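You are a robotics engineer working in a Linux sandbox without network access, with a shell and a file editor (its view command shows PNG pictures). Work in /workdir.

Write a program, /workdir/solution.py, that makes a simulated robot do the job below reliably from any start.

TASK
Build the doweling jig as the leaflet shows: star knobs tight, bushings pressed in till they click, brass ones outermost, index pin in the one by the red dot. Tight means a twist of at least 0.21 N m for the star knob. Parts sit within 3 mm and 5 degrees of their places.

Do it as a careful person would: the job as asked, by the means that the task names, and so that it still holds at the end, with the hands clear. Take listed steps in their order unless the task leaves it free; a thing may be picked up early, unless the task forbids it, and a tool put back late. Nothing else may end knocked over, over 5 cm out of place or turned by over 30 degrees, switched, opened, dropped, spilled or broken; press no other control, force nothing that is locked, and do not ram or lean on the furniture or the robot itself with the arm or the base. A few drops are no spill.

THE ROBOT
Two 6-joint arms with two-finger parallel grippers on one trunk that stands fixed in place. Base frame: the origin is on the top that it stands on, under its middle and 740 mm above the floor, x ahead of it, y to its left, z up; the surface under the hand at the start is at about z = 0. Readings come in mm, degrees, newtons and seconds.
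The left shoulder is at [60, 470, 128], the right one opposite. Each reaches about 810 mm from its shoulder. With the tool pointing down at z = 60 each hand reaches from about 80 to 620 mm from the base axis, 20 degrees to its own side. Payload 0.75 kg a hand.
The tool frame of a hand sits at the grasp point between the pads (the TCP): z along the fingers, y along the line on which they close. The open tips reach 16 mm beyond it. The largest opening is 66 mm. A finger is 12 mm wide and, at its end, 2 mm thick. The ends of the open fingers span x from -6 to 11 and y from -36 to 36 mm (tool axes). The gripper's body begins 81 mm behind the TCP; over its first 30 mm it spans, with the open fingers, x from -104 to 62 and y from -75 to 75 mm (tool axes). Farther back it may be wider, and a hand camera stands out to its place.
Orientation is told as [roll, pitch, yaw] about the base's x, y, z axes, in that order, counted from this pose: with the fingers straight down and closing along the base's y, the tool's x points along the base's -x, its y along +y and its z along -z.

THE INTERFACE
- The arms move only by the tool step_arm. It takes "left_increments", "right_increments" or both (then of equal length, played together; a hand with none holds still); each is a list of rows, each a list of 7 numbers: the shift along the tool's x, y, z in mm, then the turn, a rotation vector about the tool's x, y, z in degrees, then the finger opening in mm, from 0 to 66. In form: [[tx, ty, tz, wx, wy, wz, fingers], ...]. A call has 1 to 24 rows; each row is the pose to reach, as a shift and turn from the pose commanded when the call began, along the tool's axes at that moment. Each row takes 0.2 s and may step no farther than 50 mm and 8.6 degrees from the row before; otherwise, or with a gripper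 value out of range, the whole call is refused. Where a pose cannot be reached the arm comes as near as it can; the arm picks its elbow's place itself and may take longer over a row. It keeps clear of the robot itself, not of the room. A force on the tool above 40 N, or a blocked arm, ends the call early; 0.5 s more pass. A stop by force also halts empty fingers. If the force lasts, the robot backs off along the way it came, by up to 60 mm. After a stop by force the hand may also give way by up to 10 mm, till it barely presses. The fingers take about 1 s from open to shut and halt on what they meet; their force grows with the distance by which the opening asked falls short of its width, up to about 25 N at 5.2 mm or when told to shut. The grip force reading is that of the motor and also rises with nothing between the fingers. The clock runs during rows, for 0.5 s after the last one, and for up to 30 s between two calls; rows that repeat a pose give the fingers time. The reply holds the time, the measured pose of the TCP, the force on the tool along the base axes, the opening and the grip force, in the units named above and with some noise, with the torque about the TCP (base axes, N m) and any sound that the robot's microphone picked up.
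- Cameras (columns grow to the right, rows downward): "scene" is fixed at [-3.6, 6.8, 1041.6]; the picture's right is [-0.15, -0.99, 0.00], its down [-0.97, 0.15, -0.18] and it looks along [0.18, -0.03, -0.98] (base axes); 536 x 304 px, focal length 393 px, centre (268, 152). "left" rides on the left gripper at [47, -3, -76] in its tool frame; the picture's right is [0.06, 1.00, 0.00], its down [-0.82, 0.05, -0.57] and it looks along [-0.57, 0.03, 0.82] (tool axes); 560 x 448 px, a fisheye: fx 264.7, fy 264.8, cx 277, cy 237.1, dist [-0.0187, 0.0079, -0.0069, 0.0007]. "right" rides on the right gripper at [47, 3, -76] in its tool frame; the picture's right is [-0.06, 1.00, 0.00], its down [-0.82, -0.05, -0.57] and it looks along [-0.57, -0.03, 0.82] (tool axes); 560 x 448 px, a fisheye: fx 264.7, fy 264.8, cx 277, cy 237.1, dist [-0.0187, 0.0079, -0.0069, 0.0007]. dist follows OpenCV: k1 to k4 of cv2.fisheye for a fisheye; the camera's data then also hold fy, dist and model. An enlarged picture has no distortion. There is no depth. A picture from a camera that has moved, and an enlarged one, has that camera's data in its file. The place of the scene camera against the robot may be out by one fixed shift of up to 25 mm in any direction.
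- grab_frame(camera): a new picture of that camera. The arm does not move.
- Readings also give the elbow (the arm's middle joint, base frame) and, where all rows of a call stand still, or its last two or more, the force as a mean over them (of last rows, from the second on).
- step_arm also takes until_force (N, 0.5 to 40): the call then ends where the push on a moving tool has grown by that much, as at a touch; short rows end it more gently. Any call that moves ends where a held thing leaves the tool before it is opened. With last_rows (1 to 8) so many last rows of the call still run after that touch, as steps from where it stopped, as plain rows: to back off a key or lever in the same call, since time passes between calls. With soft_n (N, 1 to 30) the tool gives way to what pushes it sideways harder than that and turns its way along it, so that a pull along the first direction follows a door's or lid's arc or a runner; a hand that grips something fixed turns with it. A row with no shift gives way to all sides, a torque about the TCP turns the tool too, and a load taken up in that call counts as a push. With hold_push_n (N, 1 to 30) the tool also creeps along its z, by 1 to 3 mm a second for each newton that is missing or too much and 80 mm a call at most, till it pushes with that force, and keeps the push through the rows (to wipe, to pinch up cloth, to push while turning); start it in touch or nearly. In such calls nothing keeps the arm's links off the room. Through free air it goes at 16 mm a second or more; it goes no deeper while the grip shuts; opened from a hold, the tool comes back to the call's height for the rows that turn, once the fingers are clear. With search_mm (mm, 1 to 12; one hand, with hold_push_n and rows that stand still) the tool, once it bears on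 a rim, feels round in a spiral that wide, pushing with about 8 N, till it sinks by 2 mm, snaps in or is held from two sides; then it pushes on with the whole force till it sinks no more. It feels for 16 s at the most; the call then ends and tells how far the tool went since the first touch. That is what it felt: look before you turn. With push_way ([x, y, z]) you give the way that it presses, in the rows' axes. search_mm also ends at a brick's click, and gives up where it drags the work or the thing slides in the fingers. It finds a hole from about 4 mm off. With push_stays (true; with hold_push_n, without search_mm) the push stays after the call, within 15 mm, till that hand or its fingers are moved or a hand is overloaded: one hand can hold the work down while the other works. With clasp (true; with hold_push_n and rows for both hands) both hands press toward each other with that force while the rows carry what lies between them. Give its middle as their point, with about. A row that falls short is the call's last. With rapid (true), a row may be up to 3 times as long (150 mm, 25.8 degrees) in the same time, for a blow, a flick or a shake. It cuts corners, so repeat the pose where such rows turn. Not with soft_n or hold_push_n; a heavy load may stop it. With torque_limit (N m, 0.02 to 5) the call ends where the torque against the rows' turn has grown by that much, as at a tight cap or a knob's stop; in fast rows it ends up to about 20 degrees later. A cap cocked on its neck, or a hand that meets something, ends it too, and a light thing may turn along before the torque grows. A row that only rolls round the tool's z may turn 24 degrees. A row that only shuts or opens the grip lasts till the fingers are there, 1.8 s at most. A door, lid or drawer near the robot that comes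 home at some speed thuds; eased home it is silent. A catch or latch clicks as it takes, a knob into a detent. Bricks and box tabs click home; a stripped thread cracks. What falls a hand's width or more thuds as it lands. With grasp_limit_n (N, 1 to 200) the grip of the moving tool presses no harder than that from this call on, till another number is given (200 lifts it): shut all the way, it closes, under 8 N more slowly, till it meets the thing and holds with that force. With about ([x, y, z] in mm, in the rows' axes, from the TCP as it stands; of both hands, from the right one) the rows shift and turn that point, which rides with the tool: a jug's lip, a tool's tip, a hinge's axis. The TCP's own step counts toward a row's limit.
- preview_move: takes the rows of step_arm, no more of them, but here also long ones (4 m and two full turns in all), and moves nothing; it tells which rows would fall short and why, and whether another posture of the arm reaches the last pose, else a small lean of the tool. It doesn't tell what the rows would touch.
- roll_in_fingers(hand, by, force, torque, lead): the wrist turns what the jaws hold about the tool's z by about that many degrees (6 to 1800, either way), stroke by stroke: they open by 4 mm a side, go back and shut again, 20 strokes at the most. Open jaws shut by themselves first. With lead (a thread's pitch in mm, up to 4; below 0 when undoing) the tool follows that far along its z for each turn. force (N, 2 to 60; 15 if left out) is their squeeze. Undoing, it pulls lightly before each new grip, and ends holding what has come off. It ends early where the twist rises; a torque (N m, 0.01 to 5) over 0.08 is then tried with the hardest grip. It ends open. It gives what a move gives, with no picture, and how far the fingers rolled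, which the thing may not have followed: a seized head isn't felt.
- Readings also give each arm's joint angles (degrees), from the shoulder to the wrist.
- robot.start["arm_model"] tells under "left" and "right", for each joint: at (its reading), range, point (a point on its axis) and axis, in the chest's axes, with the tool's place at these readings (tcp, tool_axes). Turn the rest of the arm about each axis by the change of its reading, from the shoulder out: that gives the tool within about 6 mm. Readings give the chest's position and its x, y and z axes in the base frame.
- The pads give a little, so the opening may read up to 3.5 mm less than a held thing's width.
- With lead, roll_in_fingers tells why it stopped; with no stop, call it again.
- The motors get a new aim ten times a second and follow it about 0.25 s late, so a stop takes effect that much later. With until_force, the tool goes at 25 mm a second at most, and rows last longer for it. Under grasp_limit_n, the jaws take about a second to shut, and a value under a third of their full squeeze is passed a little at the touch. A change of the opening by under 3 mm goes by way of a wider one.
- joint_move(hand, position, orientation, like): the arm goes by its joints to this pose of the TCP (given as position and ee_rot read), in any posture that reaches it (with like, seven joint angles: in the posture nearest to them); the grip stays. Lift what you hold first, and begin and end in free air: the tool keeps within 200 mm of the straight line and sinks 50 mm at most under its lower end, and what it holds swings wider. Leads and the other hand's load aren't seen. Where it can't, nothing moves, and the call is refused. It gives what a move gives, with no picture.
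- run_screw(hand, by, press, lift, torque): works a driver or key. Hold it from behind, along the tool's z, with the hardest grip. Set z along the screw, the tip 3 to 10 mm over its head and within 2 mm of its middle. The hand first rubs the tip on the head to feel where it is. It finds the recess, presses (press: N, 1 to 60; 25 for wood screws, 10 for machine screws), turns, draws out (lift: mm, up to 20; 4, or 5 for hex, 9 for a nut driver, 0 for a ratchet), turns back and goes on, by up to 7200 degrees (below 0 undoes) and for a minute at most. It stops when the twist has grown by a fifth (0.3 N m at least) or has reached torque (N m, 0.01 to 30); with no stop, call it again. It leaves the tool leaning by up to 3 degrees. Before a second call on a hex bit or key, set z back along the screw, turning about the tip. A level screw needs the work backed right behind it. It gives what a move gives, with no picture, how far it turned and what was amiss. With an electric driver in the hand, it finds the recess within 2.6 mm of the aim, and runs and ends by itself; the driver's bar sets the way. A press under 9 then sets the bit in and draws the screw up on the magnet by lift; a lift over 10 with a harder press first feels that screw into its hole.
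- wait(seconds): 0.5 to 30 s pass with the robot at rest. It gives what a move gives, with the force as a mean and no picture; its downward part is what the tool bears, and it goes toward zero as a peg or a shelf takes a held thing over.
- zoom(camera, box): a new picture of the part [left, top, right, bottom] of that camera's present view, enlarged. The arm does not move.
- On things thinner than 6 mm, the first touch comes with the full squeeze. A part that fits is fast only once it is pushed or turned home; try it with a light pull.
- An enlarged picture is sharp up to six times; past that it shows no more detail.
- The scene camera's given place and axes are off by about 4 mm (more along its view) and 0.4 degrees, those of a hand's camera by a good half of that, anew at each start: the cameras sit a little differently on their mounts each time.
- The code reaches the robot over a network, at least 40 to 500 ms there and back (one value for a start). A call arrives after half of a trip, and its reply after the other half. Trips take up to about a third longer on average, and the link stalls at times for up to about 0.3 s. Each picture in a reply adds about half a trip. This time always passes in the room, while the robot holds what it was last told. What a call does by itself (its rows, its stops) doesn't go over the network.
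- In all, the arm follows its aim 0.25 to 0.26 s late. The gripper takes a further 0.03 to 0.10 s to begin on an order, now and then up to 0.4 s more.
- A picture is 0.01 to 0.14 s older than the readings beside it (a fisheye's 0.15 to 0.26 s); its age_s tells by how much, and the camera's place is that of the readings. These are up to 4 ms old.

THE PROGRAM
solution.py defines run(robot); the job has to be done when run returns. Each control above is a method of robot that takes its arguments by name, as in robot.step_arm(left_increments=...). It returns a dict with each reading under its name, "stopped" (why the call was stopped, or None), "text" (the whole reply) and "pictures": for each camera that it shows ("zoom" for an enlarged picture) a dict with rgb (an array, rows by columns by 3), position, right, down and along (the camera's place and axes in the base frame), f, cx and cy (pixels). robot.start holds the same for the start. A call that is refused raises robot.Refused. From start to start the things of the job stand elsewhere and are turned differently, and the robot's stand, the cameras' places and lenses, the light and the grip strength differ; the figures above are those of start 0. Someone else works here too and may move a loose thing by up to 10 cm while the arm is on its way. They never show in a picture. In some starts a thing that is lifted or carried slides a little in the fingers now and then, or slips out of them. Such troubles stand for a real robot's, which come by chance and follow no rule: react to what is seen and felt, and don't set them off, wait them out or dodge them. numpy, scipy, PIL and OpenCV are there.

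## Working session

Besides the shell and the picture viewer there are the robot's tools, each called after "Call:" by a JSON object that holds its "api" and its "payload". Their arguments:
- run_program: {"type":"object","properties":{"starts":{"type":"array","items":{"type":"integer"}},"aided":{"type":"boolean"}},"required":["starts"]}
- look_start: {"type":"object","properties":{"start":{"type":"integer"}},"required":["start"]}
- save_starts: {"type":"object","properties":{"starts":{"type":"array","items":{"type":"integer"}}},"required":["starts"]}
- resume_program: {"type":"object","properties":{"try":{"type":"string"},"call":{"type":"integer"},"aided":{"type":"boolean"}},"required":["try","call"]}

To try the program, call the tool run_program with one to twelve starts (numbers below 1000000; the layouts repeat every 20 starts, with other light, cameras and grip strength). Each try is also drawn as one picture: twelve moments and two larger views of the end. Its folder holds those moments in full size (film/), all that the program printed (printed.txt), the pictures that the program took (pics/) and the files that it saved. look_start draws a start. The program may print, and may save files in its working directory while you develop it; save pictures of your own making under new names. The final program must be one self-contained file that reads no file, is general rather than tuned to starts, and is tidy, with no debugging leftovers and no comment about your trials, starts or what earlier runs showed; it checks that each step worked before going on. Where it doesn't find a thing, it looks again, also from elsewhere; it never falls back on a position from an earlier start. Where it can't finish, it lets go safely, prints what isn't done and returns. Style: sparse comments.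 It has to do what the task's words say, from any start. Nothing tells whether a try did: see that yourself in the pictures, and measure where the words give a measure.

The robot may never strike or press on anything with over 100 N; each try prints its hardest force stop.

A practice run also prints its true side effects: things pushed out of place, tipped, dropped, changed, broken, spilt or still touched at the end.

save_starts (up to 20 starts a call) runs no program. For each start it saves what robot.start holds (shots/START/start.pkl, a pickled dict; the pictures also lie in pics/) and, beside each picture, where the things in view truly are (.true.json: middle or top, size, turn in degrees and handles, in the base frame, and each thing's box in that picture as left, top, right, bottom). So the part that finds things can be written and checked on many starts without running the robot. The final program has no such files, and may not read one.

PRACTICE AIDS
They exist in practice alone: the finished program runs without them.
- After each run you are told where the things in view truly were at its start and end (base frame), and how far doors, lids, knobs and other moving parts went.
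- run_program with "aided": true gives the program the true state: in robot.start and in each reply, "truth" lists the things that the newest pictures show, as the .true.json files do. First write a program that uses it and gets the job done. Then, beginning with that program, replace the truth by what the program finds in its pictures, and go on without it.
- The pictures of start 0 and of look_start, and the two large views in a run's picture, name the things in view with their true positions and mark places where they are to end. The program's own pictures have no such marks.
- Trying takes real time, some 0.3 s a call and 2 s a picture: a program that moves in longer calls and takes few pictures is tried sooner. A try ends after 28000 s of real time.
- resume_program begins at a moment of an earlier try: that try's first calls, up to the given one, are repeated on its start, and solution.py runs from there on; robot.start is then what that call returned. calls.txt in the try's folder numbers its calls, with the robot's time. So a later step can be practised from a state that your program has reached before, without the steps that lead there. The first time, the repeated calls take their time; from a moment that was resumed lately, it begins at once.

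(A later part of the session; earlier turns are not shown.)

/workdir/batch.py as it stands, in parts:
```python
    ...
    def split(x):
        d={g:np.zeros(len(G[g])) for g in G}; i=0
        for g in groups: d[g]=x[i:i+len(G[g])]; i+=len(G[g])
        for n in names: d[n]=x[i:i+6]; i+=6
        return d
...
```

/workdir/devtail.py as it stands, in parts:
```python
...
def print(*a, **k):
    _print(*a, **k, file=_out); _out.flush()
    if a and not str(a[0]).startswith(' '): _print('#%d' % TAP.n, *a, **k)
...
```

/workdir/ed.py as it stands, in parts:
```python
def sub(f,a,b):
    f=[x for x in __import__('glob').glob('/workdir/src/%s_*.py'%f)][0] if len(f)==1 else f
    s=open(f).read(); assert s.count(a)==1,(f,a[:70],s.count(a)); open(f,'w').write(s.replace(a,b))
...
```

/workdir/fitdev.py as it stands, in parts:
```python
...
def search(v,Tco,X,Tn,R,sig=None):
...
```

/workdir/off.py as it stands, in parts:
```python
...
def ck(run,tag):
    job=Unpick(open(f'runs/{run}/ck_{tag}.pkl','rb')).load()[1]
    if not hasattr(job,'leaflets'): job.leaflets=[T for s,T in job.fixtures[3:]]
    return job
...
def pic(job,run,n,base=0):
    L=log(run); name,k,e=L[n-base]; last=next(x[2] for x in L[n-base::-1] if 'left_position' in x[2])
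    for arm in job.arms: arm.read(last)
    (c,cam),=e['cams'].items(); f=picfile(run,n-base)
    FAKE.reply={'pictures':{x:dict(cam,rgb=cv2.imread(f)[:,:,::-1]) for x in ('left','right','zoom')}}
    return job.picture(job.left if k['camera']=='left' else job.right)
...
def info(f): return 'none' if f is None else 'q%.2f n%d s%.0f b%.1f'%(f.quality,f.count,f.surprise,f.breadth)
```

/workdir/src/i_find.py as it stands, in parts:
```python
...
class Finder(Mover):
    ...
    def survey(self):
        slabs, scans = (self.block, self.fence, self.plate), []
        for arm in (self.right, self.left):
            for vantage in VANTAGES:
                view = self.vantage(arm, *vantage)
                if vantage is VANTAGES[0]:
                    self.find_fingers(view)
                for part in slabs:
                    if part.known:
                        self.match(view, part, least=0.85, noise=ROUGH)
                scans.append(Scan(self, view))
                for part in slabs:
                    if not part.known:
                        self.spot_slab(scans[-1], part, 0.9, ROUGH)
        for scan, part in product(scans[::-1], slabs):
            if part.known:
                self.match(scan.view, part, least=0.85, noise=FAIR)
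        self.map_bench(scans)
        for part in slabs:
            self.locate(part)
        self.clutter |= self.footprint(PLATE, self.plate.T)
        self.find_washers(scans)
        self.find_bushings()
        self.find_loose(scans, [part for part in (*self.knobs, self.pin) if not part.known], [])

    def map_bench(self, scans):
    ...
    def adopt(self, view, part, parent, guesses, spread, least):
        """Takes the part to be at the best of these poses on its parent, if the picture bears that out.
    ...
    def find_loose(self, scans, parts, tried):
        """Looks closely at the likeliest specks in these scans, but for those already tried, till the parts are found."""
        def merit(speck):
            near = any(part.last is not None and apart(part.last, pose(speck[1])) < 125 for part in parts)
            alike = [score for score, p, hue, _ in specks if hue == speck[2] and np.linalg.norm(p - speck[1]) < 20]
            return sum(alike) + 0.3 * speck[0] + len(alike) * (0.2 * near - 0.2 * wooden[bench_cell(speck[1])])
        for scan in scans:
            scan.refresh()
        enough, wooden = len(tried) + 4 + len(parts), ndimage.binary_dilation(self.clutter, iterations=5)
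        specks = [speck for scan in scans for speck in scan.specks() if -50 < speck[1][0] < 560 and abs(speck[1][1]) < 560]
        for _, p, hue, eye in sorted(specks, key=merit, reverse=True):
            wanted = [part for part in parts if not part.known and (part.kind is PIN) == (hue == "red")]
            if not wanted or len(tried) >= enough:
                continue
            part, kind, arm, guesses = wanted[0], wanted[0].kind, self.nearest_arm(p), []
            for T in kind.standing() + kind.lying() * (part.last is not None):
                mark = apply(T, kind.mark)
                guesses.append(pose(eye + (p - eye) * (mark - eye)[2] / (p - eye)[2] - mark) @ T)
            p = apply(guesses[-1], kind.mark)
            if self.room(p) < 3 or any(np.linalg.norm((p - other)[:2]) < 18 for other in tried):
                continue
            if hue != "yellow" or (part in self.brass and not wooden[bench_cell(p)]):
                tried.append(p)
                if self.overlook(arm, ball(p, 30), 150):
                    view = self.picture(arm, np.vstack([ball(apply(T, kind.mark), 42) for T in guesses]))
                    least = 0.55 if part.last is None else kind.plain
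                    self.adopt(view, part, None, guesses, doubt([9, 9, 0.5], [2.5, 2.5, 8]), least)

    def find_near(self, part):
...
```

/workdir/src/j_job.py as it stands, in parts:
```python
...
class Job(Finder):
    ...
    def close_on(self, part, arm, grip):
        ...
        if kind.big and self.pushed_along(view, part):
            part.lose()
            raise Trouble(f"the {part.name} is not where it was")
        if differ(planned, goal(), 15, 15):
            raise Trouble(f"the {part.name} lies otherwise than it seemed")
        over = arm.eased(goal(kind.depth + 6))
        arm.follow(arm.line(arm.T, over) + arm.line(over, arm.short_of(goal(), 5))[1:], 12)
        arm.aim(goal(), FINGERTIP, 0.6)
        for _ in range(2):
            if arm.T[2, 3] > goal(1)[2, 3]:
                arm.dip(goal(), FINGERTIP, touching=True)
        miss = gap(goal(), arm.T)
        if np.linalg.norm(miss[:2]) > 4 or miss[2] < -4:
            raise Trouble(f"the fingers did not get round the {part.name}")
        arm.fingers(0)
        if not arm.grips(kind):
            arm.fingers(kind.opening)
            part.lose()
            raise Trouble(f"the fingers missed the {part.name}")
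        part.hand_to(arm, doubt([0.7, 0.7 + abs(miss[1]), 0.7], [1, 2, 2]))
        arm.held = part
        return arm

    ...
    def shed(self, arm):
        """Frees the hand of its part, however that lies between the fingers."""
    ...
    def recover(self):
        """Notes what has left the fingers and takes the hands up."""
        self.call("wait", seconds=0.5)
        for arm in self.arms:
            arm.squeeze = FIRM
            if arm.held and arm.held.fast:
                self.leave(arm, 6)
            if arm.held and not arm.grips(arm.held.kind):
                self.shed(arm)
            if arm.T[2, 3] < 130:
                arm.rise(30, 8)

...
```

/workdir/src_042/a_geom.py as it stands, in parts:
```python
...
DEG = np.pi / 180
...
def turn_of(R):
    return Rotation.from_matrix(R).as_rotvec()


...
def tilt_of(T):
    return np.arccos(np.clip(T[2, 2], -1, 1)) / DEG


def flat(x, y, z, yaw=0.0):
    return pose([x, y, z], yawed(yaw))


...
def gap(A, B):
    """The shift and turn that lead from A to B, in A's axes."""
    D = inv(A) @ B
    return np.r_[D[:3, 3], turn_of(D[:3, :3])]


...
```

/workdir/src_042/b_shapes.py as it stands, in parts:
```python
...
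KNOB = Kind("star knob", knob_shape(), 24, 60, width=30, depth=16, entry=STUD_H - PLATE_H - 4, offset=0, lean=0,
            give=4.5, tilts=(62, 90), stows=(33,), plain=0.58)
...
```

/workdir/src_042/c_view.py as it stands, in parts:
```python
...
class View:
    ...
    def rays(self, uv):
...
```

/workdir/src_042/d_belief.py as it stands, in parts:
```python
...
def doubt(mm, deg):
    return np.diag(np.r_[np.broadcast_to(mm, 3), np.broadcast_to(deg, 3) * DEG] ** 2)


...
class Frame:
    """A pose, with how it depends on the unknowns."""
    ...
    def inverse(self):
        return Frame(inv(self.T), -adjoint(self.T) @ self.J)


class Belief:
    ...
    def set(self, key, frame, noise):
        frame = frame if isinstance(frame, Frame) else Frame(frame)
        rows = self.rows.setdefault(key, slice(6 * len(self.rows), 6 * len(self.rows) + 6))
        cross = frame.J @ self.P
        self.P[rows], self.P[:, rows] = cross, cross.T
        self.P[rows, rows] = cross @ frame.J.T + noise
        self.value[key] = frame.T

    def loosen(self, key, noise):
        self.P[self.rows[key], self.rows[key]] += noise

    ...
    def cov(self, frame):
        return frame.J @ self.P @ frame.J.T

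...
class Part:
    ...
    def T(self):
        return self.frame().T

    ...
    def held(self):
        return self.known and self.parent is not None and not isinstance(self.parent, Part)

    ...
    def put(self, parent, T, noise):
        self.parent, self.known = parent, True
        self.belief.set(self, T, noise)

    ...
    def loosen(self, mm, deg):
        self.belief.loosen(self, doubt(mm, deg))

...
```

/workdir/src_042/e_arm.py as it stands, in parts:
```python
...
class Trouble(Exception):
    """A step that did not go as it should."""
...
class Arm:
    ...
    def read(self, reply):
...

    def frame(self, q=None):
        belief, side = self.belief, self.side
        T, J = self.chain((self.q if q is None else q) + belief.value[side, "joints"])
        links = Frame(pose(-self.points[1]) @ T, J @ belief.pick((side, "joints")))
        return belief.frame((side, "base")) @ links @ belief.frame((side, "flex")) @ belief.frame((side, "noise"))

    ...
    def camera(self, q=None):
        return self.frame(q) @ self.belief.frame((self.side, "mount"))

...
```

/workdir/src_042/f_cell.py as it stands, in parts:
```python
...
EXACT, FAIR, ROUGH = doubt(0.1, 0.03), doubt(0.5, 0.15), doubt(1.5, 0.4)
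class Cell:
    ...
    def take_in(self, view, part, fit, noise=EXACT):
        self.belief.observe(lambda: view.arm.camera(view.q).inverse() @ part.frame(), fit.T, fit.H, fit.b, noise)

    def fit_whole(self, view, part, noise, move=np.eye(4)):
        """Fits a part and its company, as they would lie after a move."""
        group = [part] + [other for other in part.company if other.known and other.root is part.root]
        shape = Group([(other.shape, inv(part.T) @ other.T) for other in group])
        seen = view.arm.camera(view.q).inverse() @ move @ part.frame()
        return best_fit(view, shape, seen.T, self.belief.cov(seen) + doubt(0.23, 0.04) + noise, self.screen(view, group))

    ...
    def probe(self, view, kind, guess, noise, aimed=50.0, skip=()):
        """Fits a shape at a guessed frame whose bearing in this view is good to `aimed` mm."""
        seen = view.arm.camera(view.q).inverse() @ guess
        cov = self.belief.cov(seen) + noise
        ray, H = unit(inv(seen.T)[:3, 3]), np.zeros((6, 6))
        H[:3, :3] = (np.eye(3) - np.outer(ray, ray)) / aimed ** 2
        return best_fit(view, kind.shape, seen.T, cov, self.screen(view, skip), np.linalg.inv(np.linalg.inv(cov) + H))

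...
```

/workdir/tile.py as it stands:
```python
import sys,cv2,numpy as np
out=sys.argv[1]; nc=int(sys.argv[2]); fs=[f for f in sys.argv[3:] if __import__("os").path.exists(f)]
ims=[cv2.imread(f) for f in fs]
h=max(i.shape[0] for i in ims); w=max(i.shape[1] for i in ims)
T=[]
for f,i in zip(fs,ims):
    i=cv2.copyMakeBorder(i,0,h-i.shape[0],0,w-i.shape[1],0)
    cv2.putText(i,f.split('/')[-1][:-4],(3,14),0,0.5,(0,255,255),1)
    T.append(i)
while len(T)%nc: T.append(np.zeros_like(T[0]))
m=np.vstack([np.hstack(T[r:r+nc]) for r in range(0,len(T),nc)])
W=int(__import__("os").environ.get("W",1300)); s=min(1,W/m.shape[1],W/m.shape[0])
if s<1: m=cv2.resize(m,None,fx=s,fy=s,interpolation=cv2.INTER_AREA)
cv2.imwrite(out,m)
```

View /workdir/view/a.png

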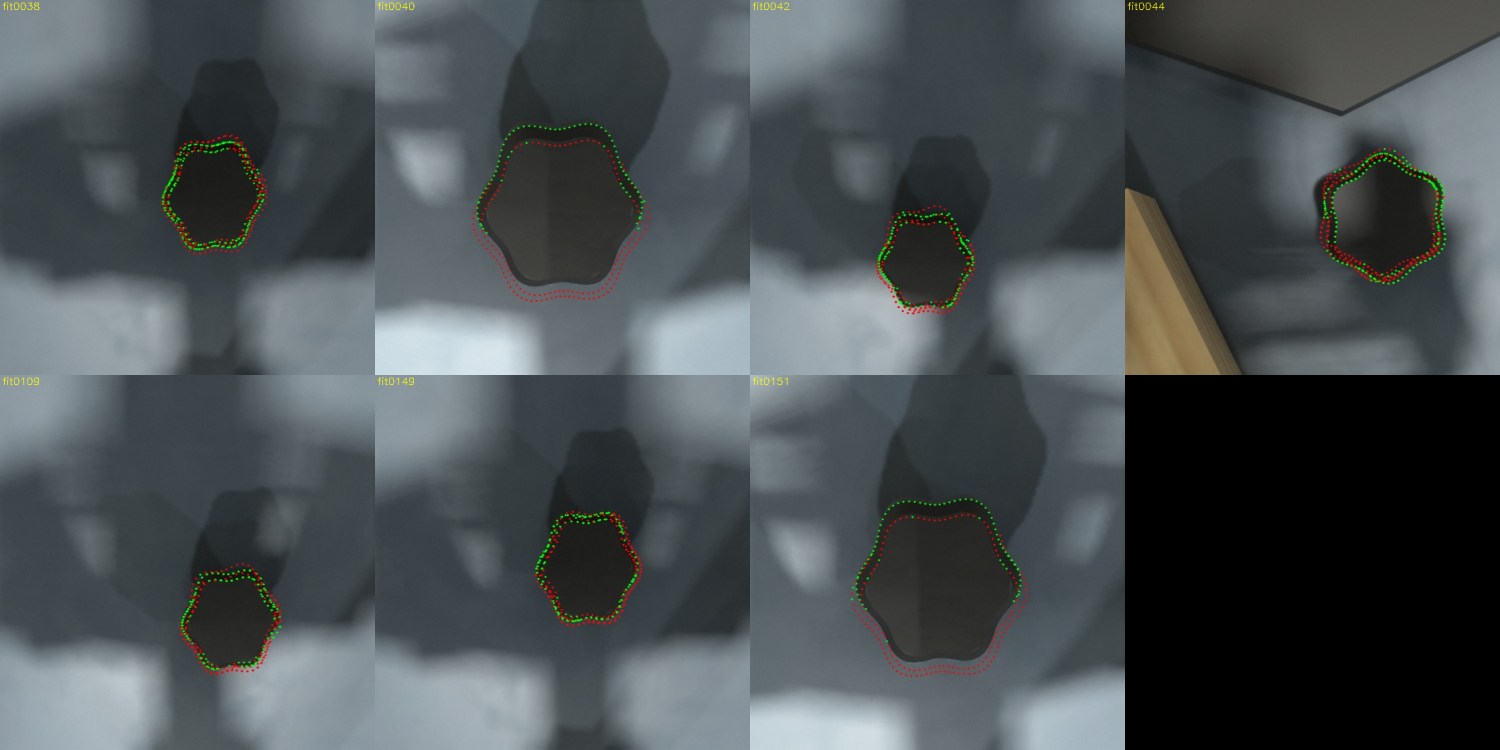

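```bash
cd /workdir; cat > kz.py <<'E'
exec(open('off.py').read())
run='044_start258'
for n,p in ((38,(4,-181)),(40,(4,-181)),(42,(4,-181)),(44,(104,-330)),(109,(4,-181))):
    job=ck(run,53); v=pic(job,run,n)
    for sz in (0.5,2,4,10):
        fits=[job.probe(v,KNOB,Frame(flat(*p,24,deg)),doubt([9,9,sz],[2.5,2.5,8]),skip=job.knobs) for deg in (0,20,40)]
        f=max(fits,key=lambda f:f.merit); T=v.arm.camera(v.q).T@f.T
        print(n,sz,info(f),T[:3,3],'tilt %.1f'%tilt_of(T))
    fr=v.arm.camera(v.q); C=job.belief.cov(fr.inverse()@Frame(flat(*p,24))); print('   sd',np.sqrt(np.diag(C))/([1]*3+[DEG]*3))
for side in ('left','right'):
    b=job.belief; print(side,b.value[side,'joints']/DEG,b.value[side,'base'][:3,3],turn_of(b.value[side,'base'][:3,:3])/DEG, gap(getattr(job,side).mount,b.value[side,'mount'])/([1]*3+[DEG]*3))
for r in ('039_start218','034_start198'):
    import re
    job=ck(r,re.search(r'== step 1 \w+ call (\d+)',open(f'runs/{r}/detail.txt').read())[1]); side='right'
    b=job.belief; print(r,b.value[side,'joints']/DEG,b.value[side,'base'][:3,3],turn_of(b.value[side,'base'][:3,:3])/DEG, gap(getattr(job,side).mount,b.value[side,'mount'])/([1]*3+[DEG]*3))
E
python kz.py; sed -n '1,/pockets/p' runs/044_start258/detail.txt | grep -v "trial bushing" | cut -c1-120 | head -70
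```

```text
38 0.5 q0.58 n141 s9 b32.7 [   1.69 -181.62   26.21] tilt 2.8
38 2 q0.58 n140 s5 b33.7 [   1.71 -181.64   26.81] tilt 2.8
38 4 q0.80 n133 s6 b50.9 [   1.03 -181.51   16.35] tilt 1.8
38 10 q0.79 n134 s3 b50.8 [   1.04 -181.51   16.34] tilt 1.8
   sd [3.54 3.12 0.7  0.16 0.25 0.44]
40 0.5 q0.36 n230 s7 b27.8 [   1.24 -183.35   24.35] tilt 5.8
40 2 q0.38 n218 s9 b33.9 [   1.8  -181.46   20.1 ] tilt 5.2
40 4 q0.73 n200 s5 b70.2 [   1.87 -181.22   16.84] tilt 1.0
40 10 q0.73 n200 s2 b69.9 [   1.87 -181.22   16.83] tilt 1.0
   sd [3.55 3.16 0.71 0.16 0.25 0.44]
42 0.5 q0.58 n130 s6 b33.3 [   1.   -181.99   24.41] tilt 4.8
42 2 q0.57 n132 s5 b33.0 [   0.87 -182.     24.82] tilt 4.5
42 4 q0.69 n128 s14 b34.7 [   0.86 -181.29   15.79] tilt 7.4
42 10 q0.71 n120 s4 b37.6 [   0.93 -180.82   14.47] tilt 3.4
   sd [3.54 3.12 0.69 0.16 0.25 0.44]
44 0.5 q0.74 n189 s21 b64.4 [ 103.24 -329.34   20.65] tilt 0.3
44 2 q0.75 n191 s4 b66.3 [ 103.17 -329.37   20.13] tilt 0.5
44 4 q0.75 n191 s2 b66.3 [ 103.16 -329.37   20.07] tilt 0.6
44 10 q0.75 n190 s1 b66.2 [ 103.15 -329.38   20.03] tilt 0.6
   sd [3.96 3.02 0.59 0.16 0.23 0.44]
109 0.5 q0.56 n136 s6 b34.0 [   1.82 -181.77   23.99] tilt 5.3
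109 2 q0.58 n136 s6 b35.3 [   1.77 -181.72   23.36] tilt 5.5
109 4 q0.55 n137 s6 b33.8 [   1.74 -181.7    23.08] tilt 5.6
109 10 q0.69 n122 s4 b36.0 [   0.94 -180.76   14.11] tilt 3.1
   sd [3.53 3.12 0.69 0.16 0.24 0.44]
left [-0.95  0.02 -0.1   2.18  0.78 -3.19] [ 57.96 475.22 127.68] [-0.15 -0.1   0.  ] [ 2.61 -1.77  1.93 -0.   -0.22 -0.32]
right [-1.13 -0.16 -1.04  3.06  2.89  4.95] [  64.35 -468.16  124.56] [-0.41 -0.49 -0.  ] [-1.49 -2.19 -2.06 -0.61 -0.17  0.06]
039_start218 [-0.55 -0.5  -0.57  2.53  2.93  5.43] [  66.57 -472.88  127.57] [-0.02  0.62 -0.  ] [-0.05 -0.16 -4.81 -0.33 -0.15 -0.01]
034_start198 [-0.74 -0.73 -0.84  2.74  2.88  5.13] [  65.08 -472.02  127.26] [-0.5   0.7  -0.01] [ 1.34 -1.01  0.35 -0.35 -0.11 -0.13]
 == step 0 survey call 0 t 0
  #5 trial fence q0.85 n73 s17 b4
  #5 trial fence q0.51 n101 s1 b6
  #7 trial fence q0.85 n84 s5 b10
  #9 match bushing block BAD q0.82 n37 s16 b10 [0. 0. 0.]
  #9 trial fence q0.87 n101 s8 b12
  #11 match bushing block BAD q0.58 n54 s5 b3 [0. 0. 0.]
  #11 trial fence q0.60 n90 s7 b3
  #13 match bushing block ok  q1.00 n66 s17 b22 [ 1.7 19.  -0.1]
  #13 trial fence q0.87 n98 s5 b12
  #17 trial fence q0.67 n89 s1 b7
  #17 trial plate q0.54 n125 s3 b12
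  #17 trial plate q0.84 n132 s1 b29
  #19 match bushing block BAD q0.84 n69 s3 b22 [0. 0. 0.]
  #19 trial fence q0.93 n81 s2 b13
  #19 trial fence q0.77 n77 s3 b15
  #19 trial plate q0.91 n112 s3 b27
  #19 trial plate q0.71 n103 s3 b17
  #19 trial plate q0.60 n112 s4 b20
  #19 trial plate q0.61 n105 s12 b17
  #19 trial plate q0.91 n112 s8 b27
  #19 trial plate q0.92 n117 s25 b28
  #19 trial plate q0.50 n102 s2 b16
  #19 trial plate q0.71 n103 s8 b17
  #19 trial plate q0.89 n112 s8 b27
  #19 trial plate q0.71 n103 s9 b17
  #21 match fence BAD q0.85 n62 s6 b4 [0. 0. 0.]
  #21 match plate ok  q0.96 n171 s6 b46 [16.3 -7.7 -0.5]
  #23 match bushing block ok  q0.97 n48 s4 b17 [-15.4 -12.7   4.9]
  #23 match fence BAD q0.83 n98 s1 b10 [0. 0. 0.]
  #23 match plate BAD q0.81 n60 s3 b13 [0. 0. 0.]
  #25 match bushing block BAD q0.65 n35 s1 b6 [0. 0. 0.]
  #25 match fence ok  q0.92 n46 s1 b4 [1.6 1.4 1.2]
  #27 match bushing block ok  q0.96 n36 s2 b12 [-0.3 -1.8  2.6]
  #27 match fence ok  q0.88 n95 s0 b12 [0.3 0.5 0.1]
  #27 match plate BAD q0.81 n162 s2 b33 [0. 0. 0.]
  #27 match bushing block ok  q0.96 n35 s1 b11 [ 0.  -0.4  0.6]
  #27 match fence ok  q0.88 n95 s0 b12 [ 0.1  0.3 -0. ]
  #27 match plate BAD q0.83 n162 s2 b35 [0. 0. 0.]
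  #25 match bushing block BAD q0.65 n35 s0 b6 [0. 0. 0.]
  #25 match fence ok  q0.92 n46 s1 b4 [ 0.   0.7 -0.2]
  #23 match bushing block ok  q0.97 n48 s0 b17 [-0.1  0.4  0.1]
  #23 match fence BAD q0.83 n98 s1 b10 [0. 0. 0.]
  #23 match plate BAD q0.81 n60 s2 b13 [0. 0. 0.]
  #21 match fence BAD q0.85 n62 s1 b4 [0. 0. 0.]
  #21 match plate ok  q0.96 n171 s1 b46 [ 0.3  0.1 -0.8]
  #19 match bushing block BAD q0.84 n69 s1 b22 [0. 0. 0.]
  #19 match fence ok  q0.95 n80 s3 b14 [-0.5 -0.4 -0.7]
  #19 match plate ok  q0.96 n112 s1 b30 [-0.2 -0.3  0.4]
  #17 match plate ok  q0.87 n108 s0 b32 [-0.  -0.1  0.2]
  #13 match bushing block ok  q1.00 n66 s2 b22 [-0.3  1.3  0.4]
  #13 match fence ok  q0.89 n98 s5 b12 [0.4 0.9 2.9]
  #13 match plate ok  q0.88 n23 s5 b2 [-2.1  0.1 -1.2]
  #11 match bushing block ok  q0.87 n54 s2 b8 [-0.2  1.2  0. ]
  #11 match fence BAD q0.51 n64 s6 b4 [0. 0. 0.]
  #9 match bushing block ok  q1.00 n38 s2 b11 [-1.2  0.9 -0.1]
  #9 match fence ok  q0.95 n101 s5 b14 [ 0.6 -0.   1. ]
  #9 match plate ok  q0.97 n60 s6 b8 [1.1 0.5 1.4]
  #7 match bushing block ok  q1.00 n78 s8 b21 [ 1.  -1.  -0.1]
  #7 match fence BAD q0.78 n81 s3 b9 [0. 0. 0.]
  #7 match plate ok  q0.93 n15 s10 b5 [0.8 0.6 5.1]
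  #5 match bushing block BAD q0.77 n89 s6 b26 [0. 0. 0.]
  #5 match fence BAD q0.76 n77 s18 b8 [0. 0. 0.]
  #5 match plate BAD q0.80 n44 s9 b6 [0. 0. 0.]
  #3 match bushing block ok  q0.89 n56 s12 b10 [ 1.8 -0.9 -0.2]
  #29 trial washer stand q1.00 n127 s6 b27
  #29 trial washer q0.73 n73 s1 b26
  #29 trial washer q0.66 n73 s2 b24
  #33 match bushing block ok  q0.97 n96 s12 b30 [-2.4 -1.3 -1. ]
  #34 match bushing block ok  q0.92 n126 s4 b33 [-0.1  0.2 -0.2]
```

```bash
cd /workdir; sed -n 25,60p src/d_belief.py; python - <<'E'
from ed import *
sub('e','''    def frame(self, q=None):''','''    def distrust(self):
        """Lets new pictures overrule what has been learnt of how the arm stands."""
        self.belief.loosen((self.side, "base"), doubt([2, 2, 3.5], [0.5, 0.5, 0]))
        self.belief.loosen((self.side, "joints"), np.eye(6) * (0.3 * DEG) ** 2)

    def frame(self, q=None):''')
sub('i','''        if not part.known:
            raise Trouble(f"the {part.name} is nowhere to be seen")
''','''        if not part.known:
            for arm in arms:
                arm.distrust()
            raise Trouble(f"the {part.name} is nowhere to be seen")
''')
sub('i','''                    least = 0.55 if part.last is None else kind.plain
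                    self.adopt(view, part, None, guesses, doubt([9, 9, 0.5], [2.5, 2.5, 8]), least)
''','''                    least = 0.55 if part.last is None else kind.plain
                    self.adopt(view, part, None, guesses, doubt([9, 9, 0.5], [2.5, 2.5, 8]), least)
''')
sub('i','''        self.find_loose(scans, [part for part in (*self.knobs, self.pin) if not part.known], [])
''','''        for _ in range(2):
            self.find_loose(scans, [part for part in (*self.knobs, self.pin) if not part.known], [])
            if all(part.known for part in (*self.knobs, self.pin)):
                break
            for arm in self.arms:
                arm.distrust()
''')
sub('j','''        for arm in self.arms:
            if arm.held and arm.held.kind.big:
                self.shed(arm)
''','''        for arm in self.arms:
            if arm.held and arm.held.kind.big:
                self.shed(arm)
            arm.distrust()
''')
E
cat > kz2.py <<'E'
exec(open('off.py').read())
run='044_start258'
for n,p in ((38,(4,-181)),(42,(4,-181)),(109,(4,-181)),(149,(4,-181))):
    job=ck(run,53); job.right.distrust(); v=pic(job,run,n); part=job.knobs[1]
    fits=[job.probe(v,KNOB,Frame(flat(*p,24,deg)),doubt([9,9,0.5],[2.5,2.5,8]),skip=job.knobs) for deg in (0,20,40)]
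    f=max(fits,key=lambda f:f.merit); print(n,info(f))
    part.put(None,flat(*p,24,20*fits.index(f)),doubt([9,9,0.5],[2.5,2.5,8])); job.take_in(v,part,f)
    v=pic(job,run,40); print('   ',info(job.fit_whole(v,part,EXACT)),part.T[:3,3]); b=job.belief;side='right'
    print('   ',b.value[side,'joints']/DEG,b.value[side,'base'][:3,3],turn_of(b.value[side,'base'][:3,:3])/DEG)
E
python kz2.py
```

```text
    def __matmul__(self, other):
        other = other if isinstance(other, Frame) else Frame(other)
        return Frame(self.T @ other.T, adjoint(inv(other.T)) @ self.J + other.J)

    def inverse(self):
        return Frame(inv(self.T), -adjoint(self.T) @ self.J)


class Belief:
    """One Kalman filter over the arms' errors and the parts' poses."""

    def __init__(self):
        self.value, self.rows = {}, {}
        self.P = np.zeros((6 * SLOTS, 6 * SLOTS))

    def pick(self, key):
        return np.eye(6, 6 * SLOTS, self.rows[key].start)

    def frame(self, key):
        return Frame(self.value[key], self.pick(key))

    def set(self, key, frame, noise):
        frame = frame if isinstance(frame, Frame) else Frame(frame)
        rows = self.rows.setdefault(key, slice(6 * len(self.rows), 6 * len(self.rows) + 6))
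        cross = frame.J @ self.P
        self.P[rows], self.P[:, rows] = cross, cross.T
        self.P[rows, rows] = cross @ frame.J.T + noise
        self.value[key] = frame.T

    def loosen(self, key, noise):
        self.P[self.rows[key], self.rows[key]] += noise

    def fade(self, key, kept, noise):
        value = nudge(kept * gap(np.eye(4), self.value[key]))
        self.set(key, Frame(value, kept * self.pick(key)), (1 - kept * kept) * noise)

38 q0.61 n142 s7 b32.2
    q0.33 n232 s3 b31.4 [   1.35 -183.78   24.02]
    [-1.12 -0.09 -0.96  3.09  2.93  4.9 ] [  65.26 -467.69  123.41] [-0.72 -0.42 -0.  ]
42 q0.82 n115 s5 b44.2
    q0.71 n201 s5 b68.7 [   1.03 -179.64   23.91]
    [-1.08 -0.33 -1.17  3.05  2.92  4.93] [  65.17 -468.46  129.04] [-0.01 -0.36 -0.  ]
109 q0.56 n137 s6 b34.6
    q0.37 n230 s2 b37.2 [   2.69 -182.45   23.97]
    [-1.09 -0.13 -1.02  3.02  2.96  4.93] [  64.96 -468.1   125.85] [-0.46 -0.58 -0.  ]
149 q0.58 n143 s3 b33.6
    q0.30 n215 s1 b28.1 [   3.08 -182.09   24.03]
    [-1.09 -0.07 -0.99  3.01  2.89  4.94] [  64.58 -468.08  123.  ] [-0.55 -0.68 -0.  ]
```

```bash
cd /workdir; python - <<'E'
import glob,re,numpy as np
rows=[]
for d in sorted(glob.glob('runs/03[3-9]_*')+glob.glob('runs/04[024]*')):
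    try: t=open(d+'/detail.txt').read()
    except Exception: continue
    t=t.split('== step 1')[0]
    if 'pockets' not in t: continue
    best={}
    for n,q,s in re.findall(r'#(\d+) trial star knob q([\d.]+) n\d+ s(\d+)',t):
        if float(q)>best.get(n,(0,0))[0]: best[n]=(float(q),int(s))
    blk=re.findall(r'match bushing block ok  q[\d.]+ n\d+ s(\d+)',t.split('trial washer stand')[-1])
    st=re.findall(r'trial washer stand q[\d.]+ n\d+ s(\d+)',t)
    print(d[-3:],'stand',st,'block',blk[:2],[v for v in best.values() if v[0]>0.5])
E
D=runs/044_start258; W=1500 python tile.py view/a.png 3 $D/fit0003.jpg $D/fit0005.jpg $D/fit0007.jpg $D/fit0009.jpg $D/fit0011.jpg $D/fit0013.jpg
```

```text
189 stand ['2'] block ['1', '0'] [(0.84, 8), (0.89, 10), (0.9, 5)]
190 stand ['5'] block ['1', '1'] [(0.87, 13), (0.83, 12)]
191 stand ['1'] block ['2', '2'] [(0.92, 12)]
192 stand ['1'] block ['3', '1'] []
194 stand ['0'] block ['2', '4'] [(0.68, 9)]
195 stand ['1'] block ['2', '1'] [(0.83, 15), (0.72, 8)]
196 stand ['1'] block ['2', '2'] [(0.84, 12), (0.86, 3)]
197 stand ['1'] block ['1', '1'] [(0.89, 4), (0.72, 17)]
198 stand ['2'] block ['9', '3'] [(0.84, 15), (0.89, 8)]
199 stand ['0'] block ['1', '0'] [(0.79, 8), (0.9, 6)]
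200 stand ['1'] block ['2', '2'] [(0.77, 15), (0.86, 7)]
201 stand ['1'] block ['0', '0'] [(0.86, 9), (0.85, 13)]
202 stand ['2'] block ['2', '2'] [(0.92, 3), (0.88, 15)]
203 stand ['1'] block ['1', '1'] [(0.85, 4), (0.93, 4)]
204 stand ['3'] block ['0', '1'] [(0.86, 8)]
205 stand ['2'] block ['1', '1'] [(0.78, 16), (0.65, 6), (0.58, 11)]
206 stand ['1'] block ['1', '1'] [(0.88, 5), (0.85, 4)]
207 stand ['1'] block ['0', '1'] [(0.87, 15), (0.75, 11)]
208 stand ['2'] block ['1', '2'] [(0.79, 11), (0.9, 12)]
209 stand ['2'] block ['5', '1'] [(0.78, 15), (0.86, 5)]
210 stand ['3'] block ['1', '1'] [(0.7, 6), (0.69, 11)]
211 stand ['3'] block ['2', '3'] [(0.87, 3), (0.68, 7)]
212 stand ['0'] block ['1', '2'] [(0.83, 11), (0.81, 18)]
213 stand ['2'] block ['2', '2'] [(0.84, 9), (0.88, 15)]
214 stand ['1'] block ['2', '3'] [(0.69, 10), (0.88, 3)]
215 stand ['1'] block ['1', '0'] [(0.86, 16), (0.84, 8)]
216 stand ['1'] block ['2', '1'] [(0.91, 3), (0.91, 4)]
217 stand ['1'] block ['1', '1'] [(0.85, 12), (0.91, 13), (0.75, 5)]
218 stand ['2'] block ['3', '3'] [(0.83, 14), (0.76, 9)]
219 stand ['3'] block ['1', '2'] [(0.91, 7), (0.74, 15)]
222 stand ['1'] block ['2', '2'] [(0.88, 3), (0.86, 16)]
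224 stand ['5'] block ['1', '0'] [(0.82, 9), (0.76, 14)]
220 stand ['1'] block ['1', '2'] [(0.83, 18), (0.82, 3)]
221 stand ['3'] block ['1', '1'] [(0.84, 6), (0.81, 14), (0.78, 9)]
223 stand ['1'] block ['1', '3'] [(0.87, 16), (0.84, 7)]
225 stand ['0'] block ['1', '5'] [(0.85, 9), (0.73, 3)]
226 stand ['3'] block ['2', '1'] [(0.79, 10), (0.83, 10)]
227 stand ['0'] block ['1', '1'] [(0.87, 15), (0.83, 3)]
228 stand ['4'] block ['1', '1'] [(0.86, 11), (0.87, 6)]
229 stand ['2'] block ['2', '1'] [(0.88, 4), (0.9, 5)]
230 stand ['1'] block ['1', '1'] [(0.84, 15), (0.84, 10), (0.87, 5)]
231 stand ['1'] block ['1', '2'] [(0.87, 8), (0.83, 6)]
232 stand ['1'] block ['0', '1'] [(0.69, 13), (0.81, 6)]
233 stand ['7'] block ['2', '2'] [(0.86, 20), (0.89, 13)]
234 stand ['3'] block ['1', '4'] [(0.83, 11), (0.79, 8)]
237 stand ['2'] block ['0', '1'] [(0.84, 10), (0.8, 15)]
242 stand ['1'] block ['2', '3'] [(0.88, 17), (0.9, 4)]
244 stand ['3'] block ['1', '2'] [(0.87, 11), (0.85, 4)]
246 stand ['2'] block ['2', '1'] [(0.67, 13), (0.78, 8)]
247 stand ['1'] block ['0', '0'] [(0.89, 15), (0.78, 16)]
248 stand ['4'] block ['2', '1'] [(0.81, 11), (0.87, 13), (0.88, 2)]
249 stand ['1'] block ['1', '0'] [(0.85, 4), (0.87, 5)]
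250 stand ['2'] block ['6', '2'] [(0.87, 18), (0.83, 13)]
251 stand ['3'] block ['3', '2'] [(0.92, 3), (0.86, 7)]
252 stand ['0'] block ['3', '5'] [(0.86, 22), (0.85, 12)]
253 stand ['4'] block ['0', '1'] [(0.82, 17), (0.85, 12)]
254 stand ['1'] block ['3', '2'] [(0.82, 9), (0.88, 2)]
258 stand ['6'] block ['12', '4'] [(0.76, 32), (0.54, 6), (0.7, 23)]
262 stand ['1'] block ['2', '3'] [(0.86, 3), (0.79, 14)]
264 stand ['3'] block ['0', '1'] [(0.85, 10), (0.86, 18)]
```

View /workdir/view/a.png

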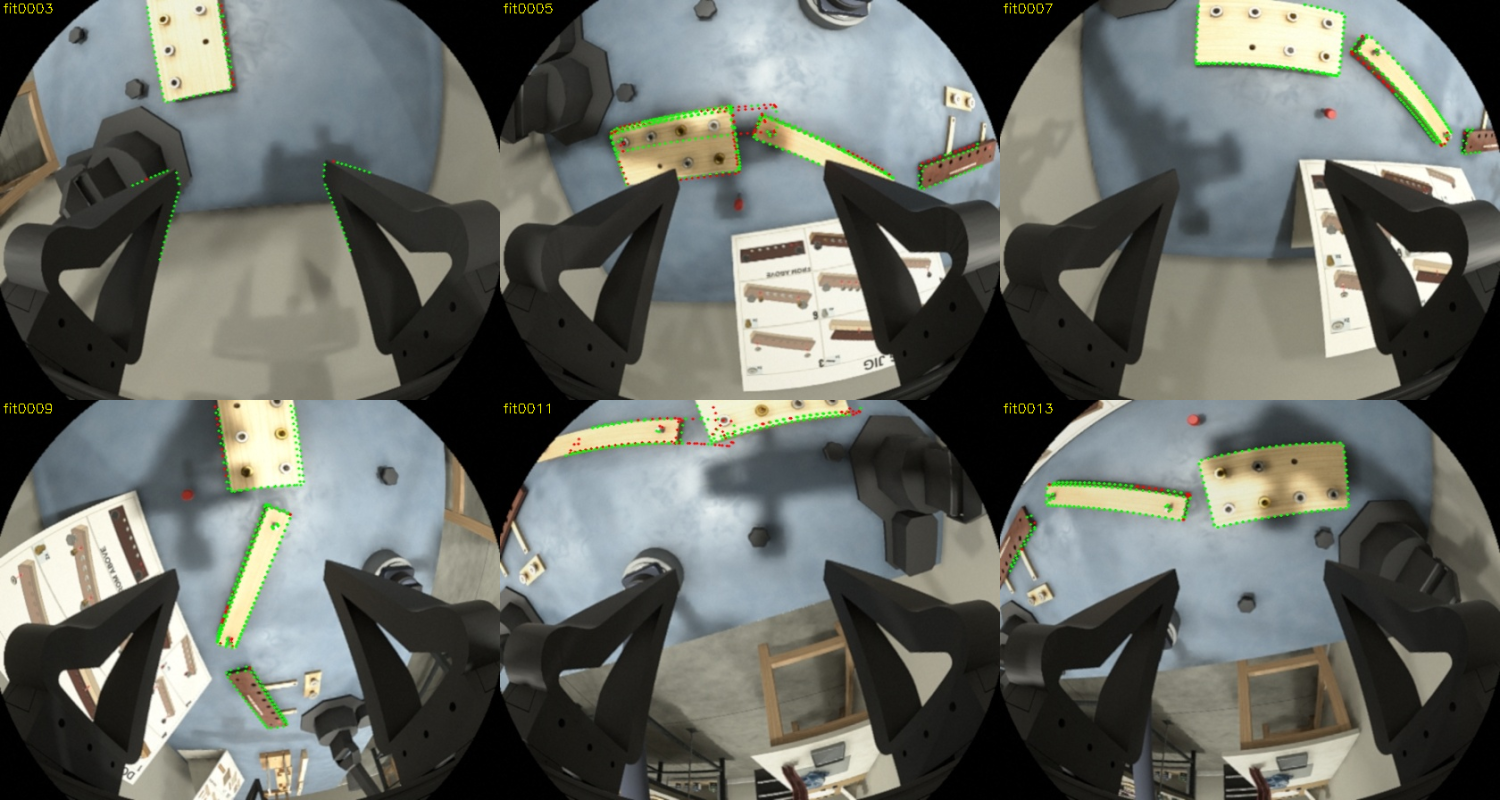

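```bash
cd /workdir; cat > kz3.py <<'E'
exec(open('off.py').read())
import re
from multiprocessing import Pool
def one(d):
    t=open(d+'/detail.txt').read(); m=re.search(r'== step 1 \w+ call (\d+)',t); out=d[-3:]
    head=t.split('== step 1')[0] if d[-3:]!='258' else t.split('#66 ')[0]
    for n in sorted(set(map(int,re.findall(r'#(\d+) trial star knob',head)))):
        job=ck(d[5:],m[1]); v=pic(job,d[5:],n); C=v.arm.camera(v.q).T
        r=C[:3,:3]@v.rays(np.array([[v.w/2,v.h/2]]))[0]; p=C[:3,3]+r*(15-C[2,3])/r[2]; out+=' | #%d'%n
        for sz in (0.5,6):
            fits=[job.probe(v,KNOB,Frame(flat(*p[:2],24,deg)),doubt([9,9,sz],[2.5,2.5,8]),skip=job.knobs) for deg in (0,20,40)]
            f=max(filter(None,fits),key=lambda f:f.merit,default=None)
            if f: out+=' %.2f s%d z%.1f'%(f.quality,f.surprise,(C@f.T)[2,3])
    return out
with Pool(2) as P: print('\n'.join(P.map(one,sorted(glob.glob('runs/04[04]_*')))))
E
time python kz3.py
```

```text
220 | #41 0.83 s18 z22.7 0.85 s7 z22.4 | #43 0.82 s1 z24.1 0.82 s1 z24.1
221 | #39 0.83 s1 z23.3 0.83 s0 z23.2 | #41 0.83 s10 z23.4 0.83 s6 z23.3 | #43 0.77 s0 z23.8 0.75 s0 z23.7
223 | #44 0.85 s1 z23.2 0.85 s0 z23.1 | #46 0.84 s7 z23.4 0.81 s6 z23.2
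225 | #44 0.85 s3 z23.2 0.85 s2 z23.2 | #46 0.73 s2 z23.6 0.76 s2 z23.6
226 | #42 0.79 s4 z23.6 0.77 s1 z24.1 | #46 0.82 s5 z23.4 0.83 s4 z23.3
227 | #43 0.87 s7 z23.3 0.87 s6 z23.2 | #45 0.83 s6 z23.8 0.81 s8 z23.0
228 | #39 0.86 s1 z23.5 0.86 s0 z23.5 | #41 0.87 s2 z23.6 0.87 s2 z23.6
229 | #36 0.86 s3 z23.5 0.88 s3 z23.5 | #38 0.89 s9 z24.0 0.88 s9 z24.0
230 | #44 0.84 s3 z23.6 0.84 s2 z23.5 | #46 0.81 s13 z22.7 0.79 s12 z22.7 | #48 0.86 s0 z23.8 0.86 s0 z23.8
231 | #40 0.86 s6 z23.8 0.86 s6 z23.7 | #42 0.82 s5 z23.6 0.84 s0 z23.4
232 | #40 0.69 s5 z23.1 0.72 s5 z22.5 | #42 0.81 s4 z23.7 0.81 s4 z23.7
233 | #39 0.86 s4 z23.2 0.87 s2 z23.1 | #41 0.87 s2 z23.7 0.87 s1 z23.7
246 | #41 0.69 s1 z23.8 0.67 s1 z23.8 | #45 0.11 s5 z24.3 0.12 s6 z27.5 | #47 0.77 s3 z23.2 0.79 s2 z23.1 | #49 0.20 s1 z24.3 0.23 s1 z29.4 | #52 0.40 s6 z23.9 0.42 s0 z22.3 | #54 0.39 s5 z23.9 0.41 s4 z24.2
247 | #45 0.89 s5 z23.2 0.87 s5 z23.1 | #47 0.78 s9 z23.8 0.75 s6 z23.5
248 | #39 0.81 s1 z23.2 0.81 s1 z23.1 | #41 0.87 s6 z23.7 0.87 s6 z23.7 | #43 0.87 s3 z23.8 0.87 s3 z23.8
249 | #36 0.85 s3 z23.5 0.86 s1 z23.5 | #38 0.89 s7 z23.9 0.87 s7 z24.0
250 | #44 0.86 s4 z23.4 0.88 s7 z23.3 | #46 0.82 s1 z23.4 0.83 s4 z23.0
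251 | #43 0.91 s7 z23.8 0.91 s7 z23.8 | #45 0.86 s0 z23.9 0.86 s0 z23.8
252 | #46 0.87 s11 z22.6 0.87 s8 z22.5 | #48 0.23 s4 z24.6 0.23 s2 z23.6 | #50 0.85 s6 z23.2 0.86 s5 z23.1
253 | #39 0.80 s2 z23.5 0.80 s1 z23.4 | #41 0.85 s1 z23.5 0.85 s1 z23.5
254 | #40 0.82 s1 z23.8 0.82 s1 z23.7 | #42 0.88 s6 z24.2 0.87 s5 z24.3
258 | #38 0.58 s7 z26.3 0.57 s3 z27.0 | #42 0.48 s23 z27.7 0.78 s9 z16.1 | #44 0.74 s25 z20.6 0.75 s6 z20.1 | #47 0.18 s3 z23.3 0.32 s11 z21.2 | #50 0.32 s12 z26.0 0.28 s10 z25.2 | #53 0.18 s3 z24.7 0.23 s6 z21.3 | #58 0.19 s4 z24.1 0.18 s1 z22.6 | #61 0.12 s5 z23.4 0.11 s7 z27.7 | #63 0.21 s7 z24.3 0.23 s7 z25.3
262 | #41 0.86 s5 z23.5 0.86 s5 z23.5 | #44 0.20 s2 z24.2 0.23 s4 z21.7 | #46 0.22 s4 z23.8 0.27 s7 z20.2 | #49 0.85 s4 z24.7 0.85 s5 z24.7
264 | #39 0.85 s2 z23.5 0.85 s1 z23.5 | #41 0.85 s7 z22.8 0.85 s5 z22.6
real	1m0.680s
user	1m53.005s
sys	0m1.367s
```

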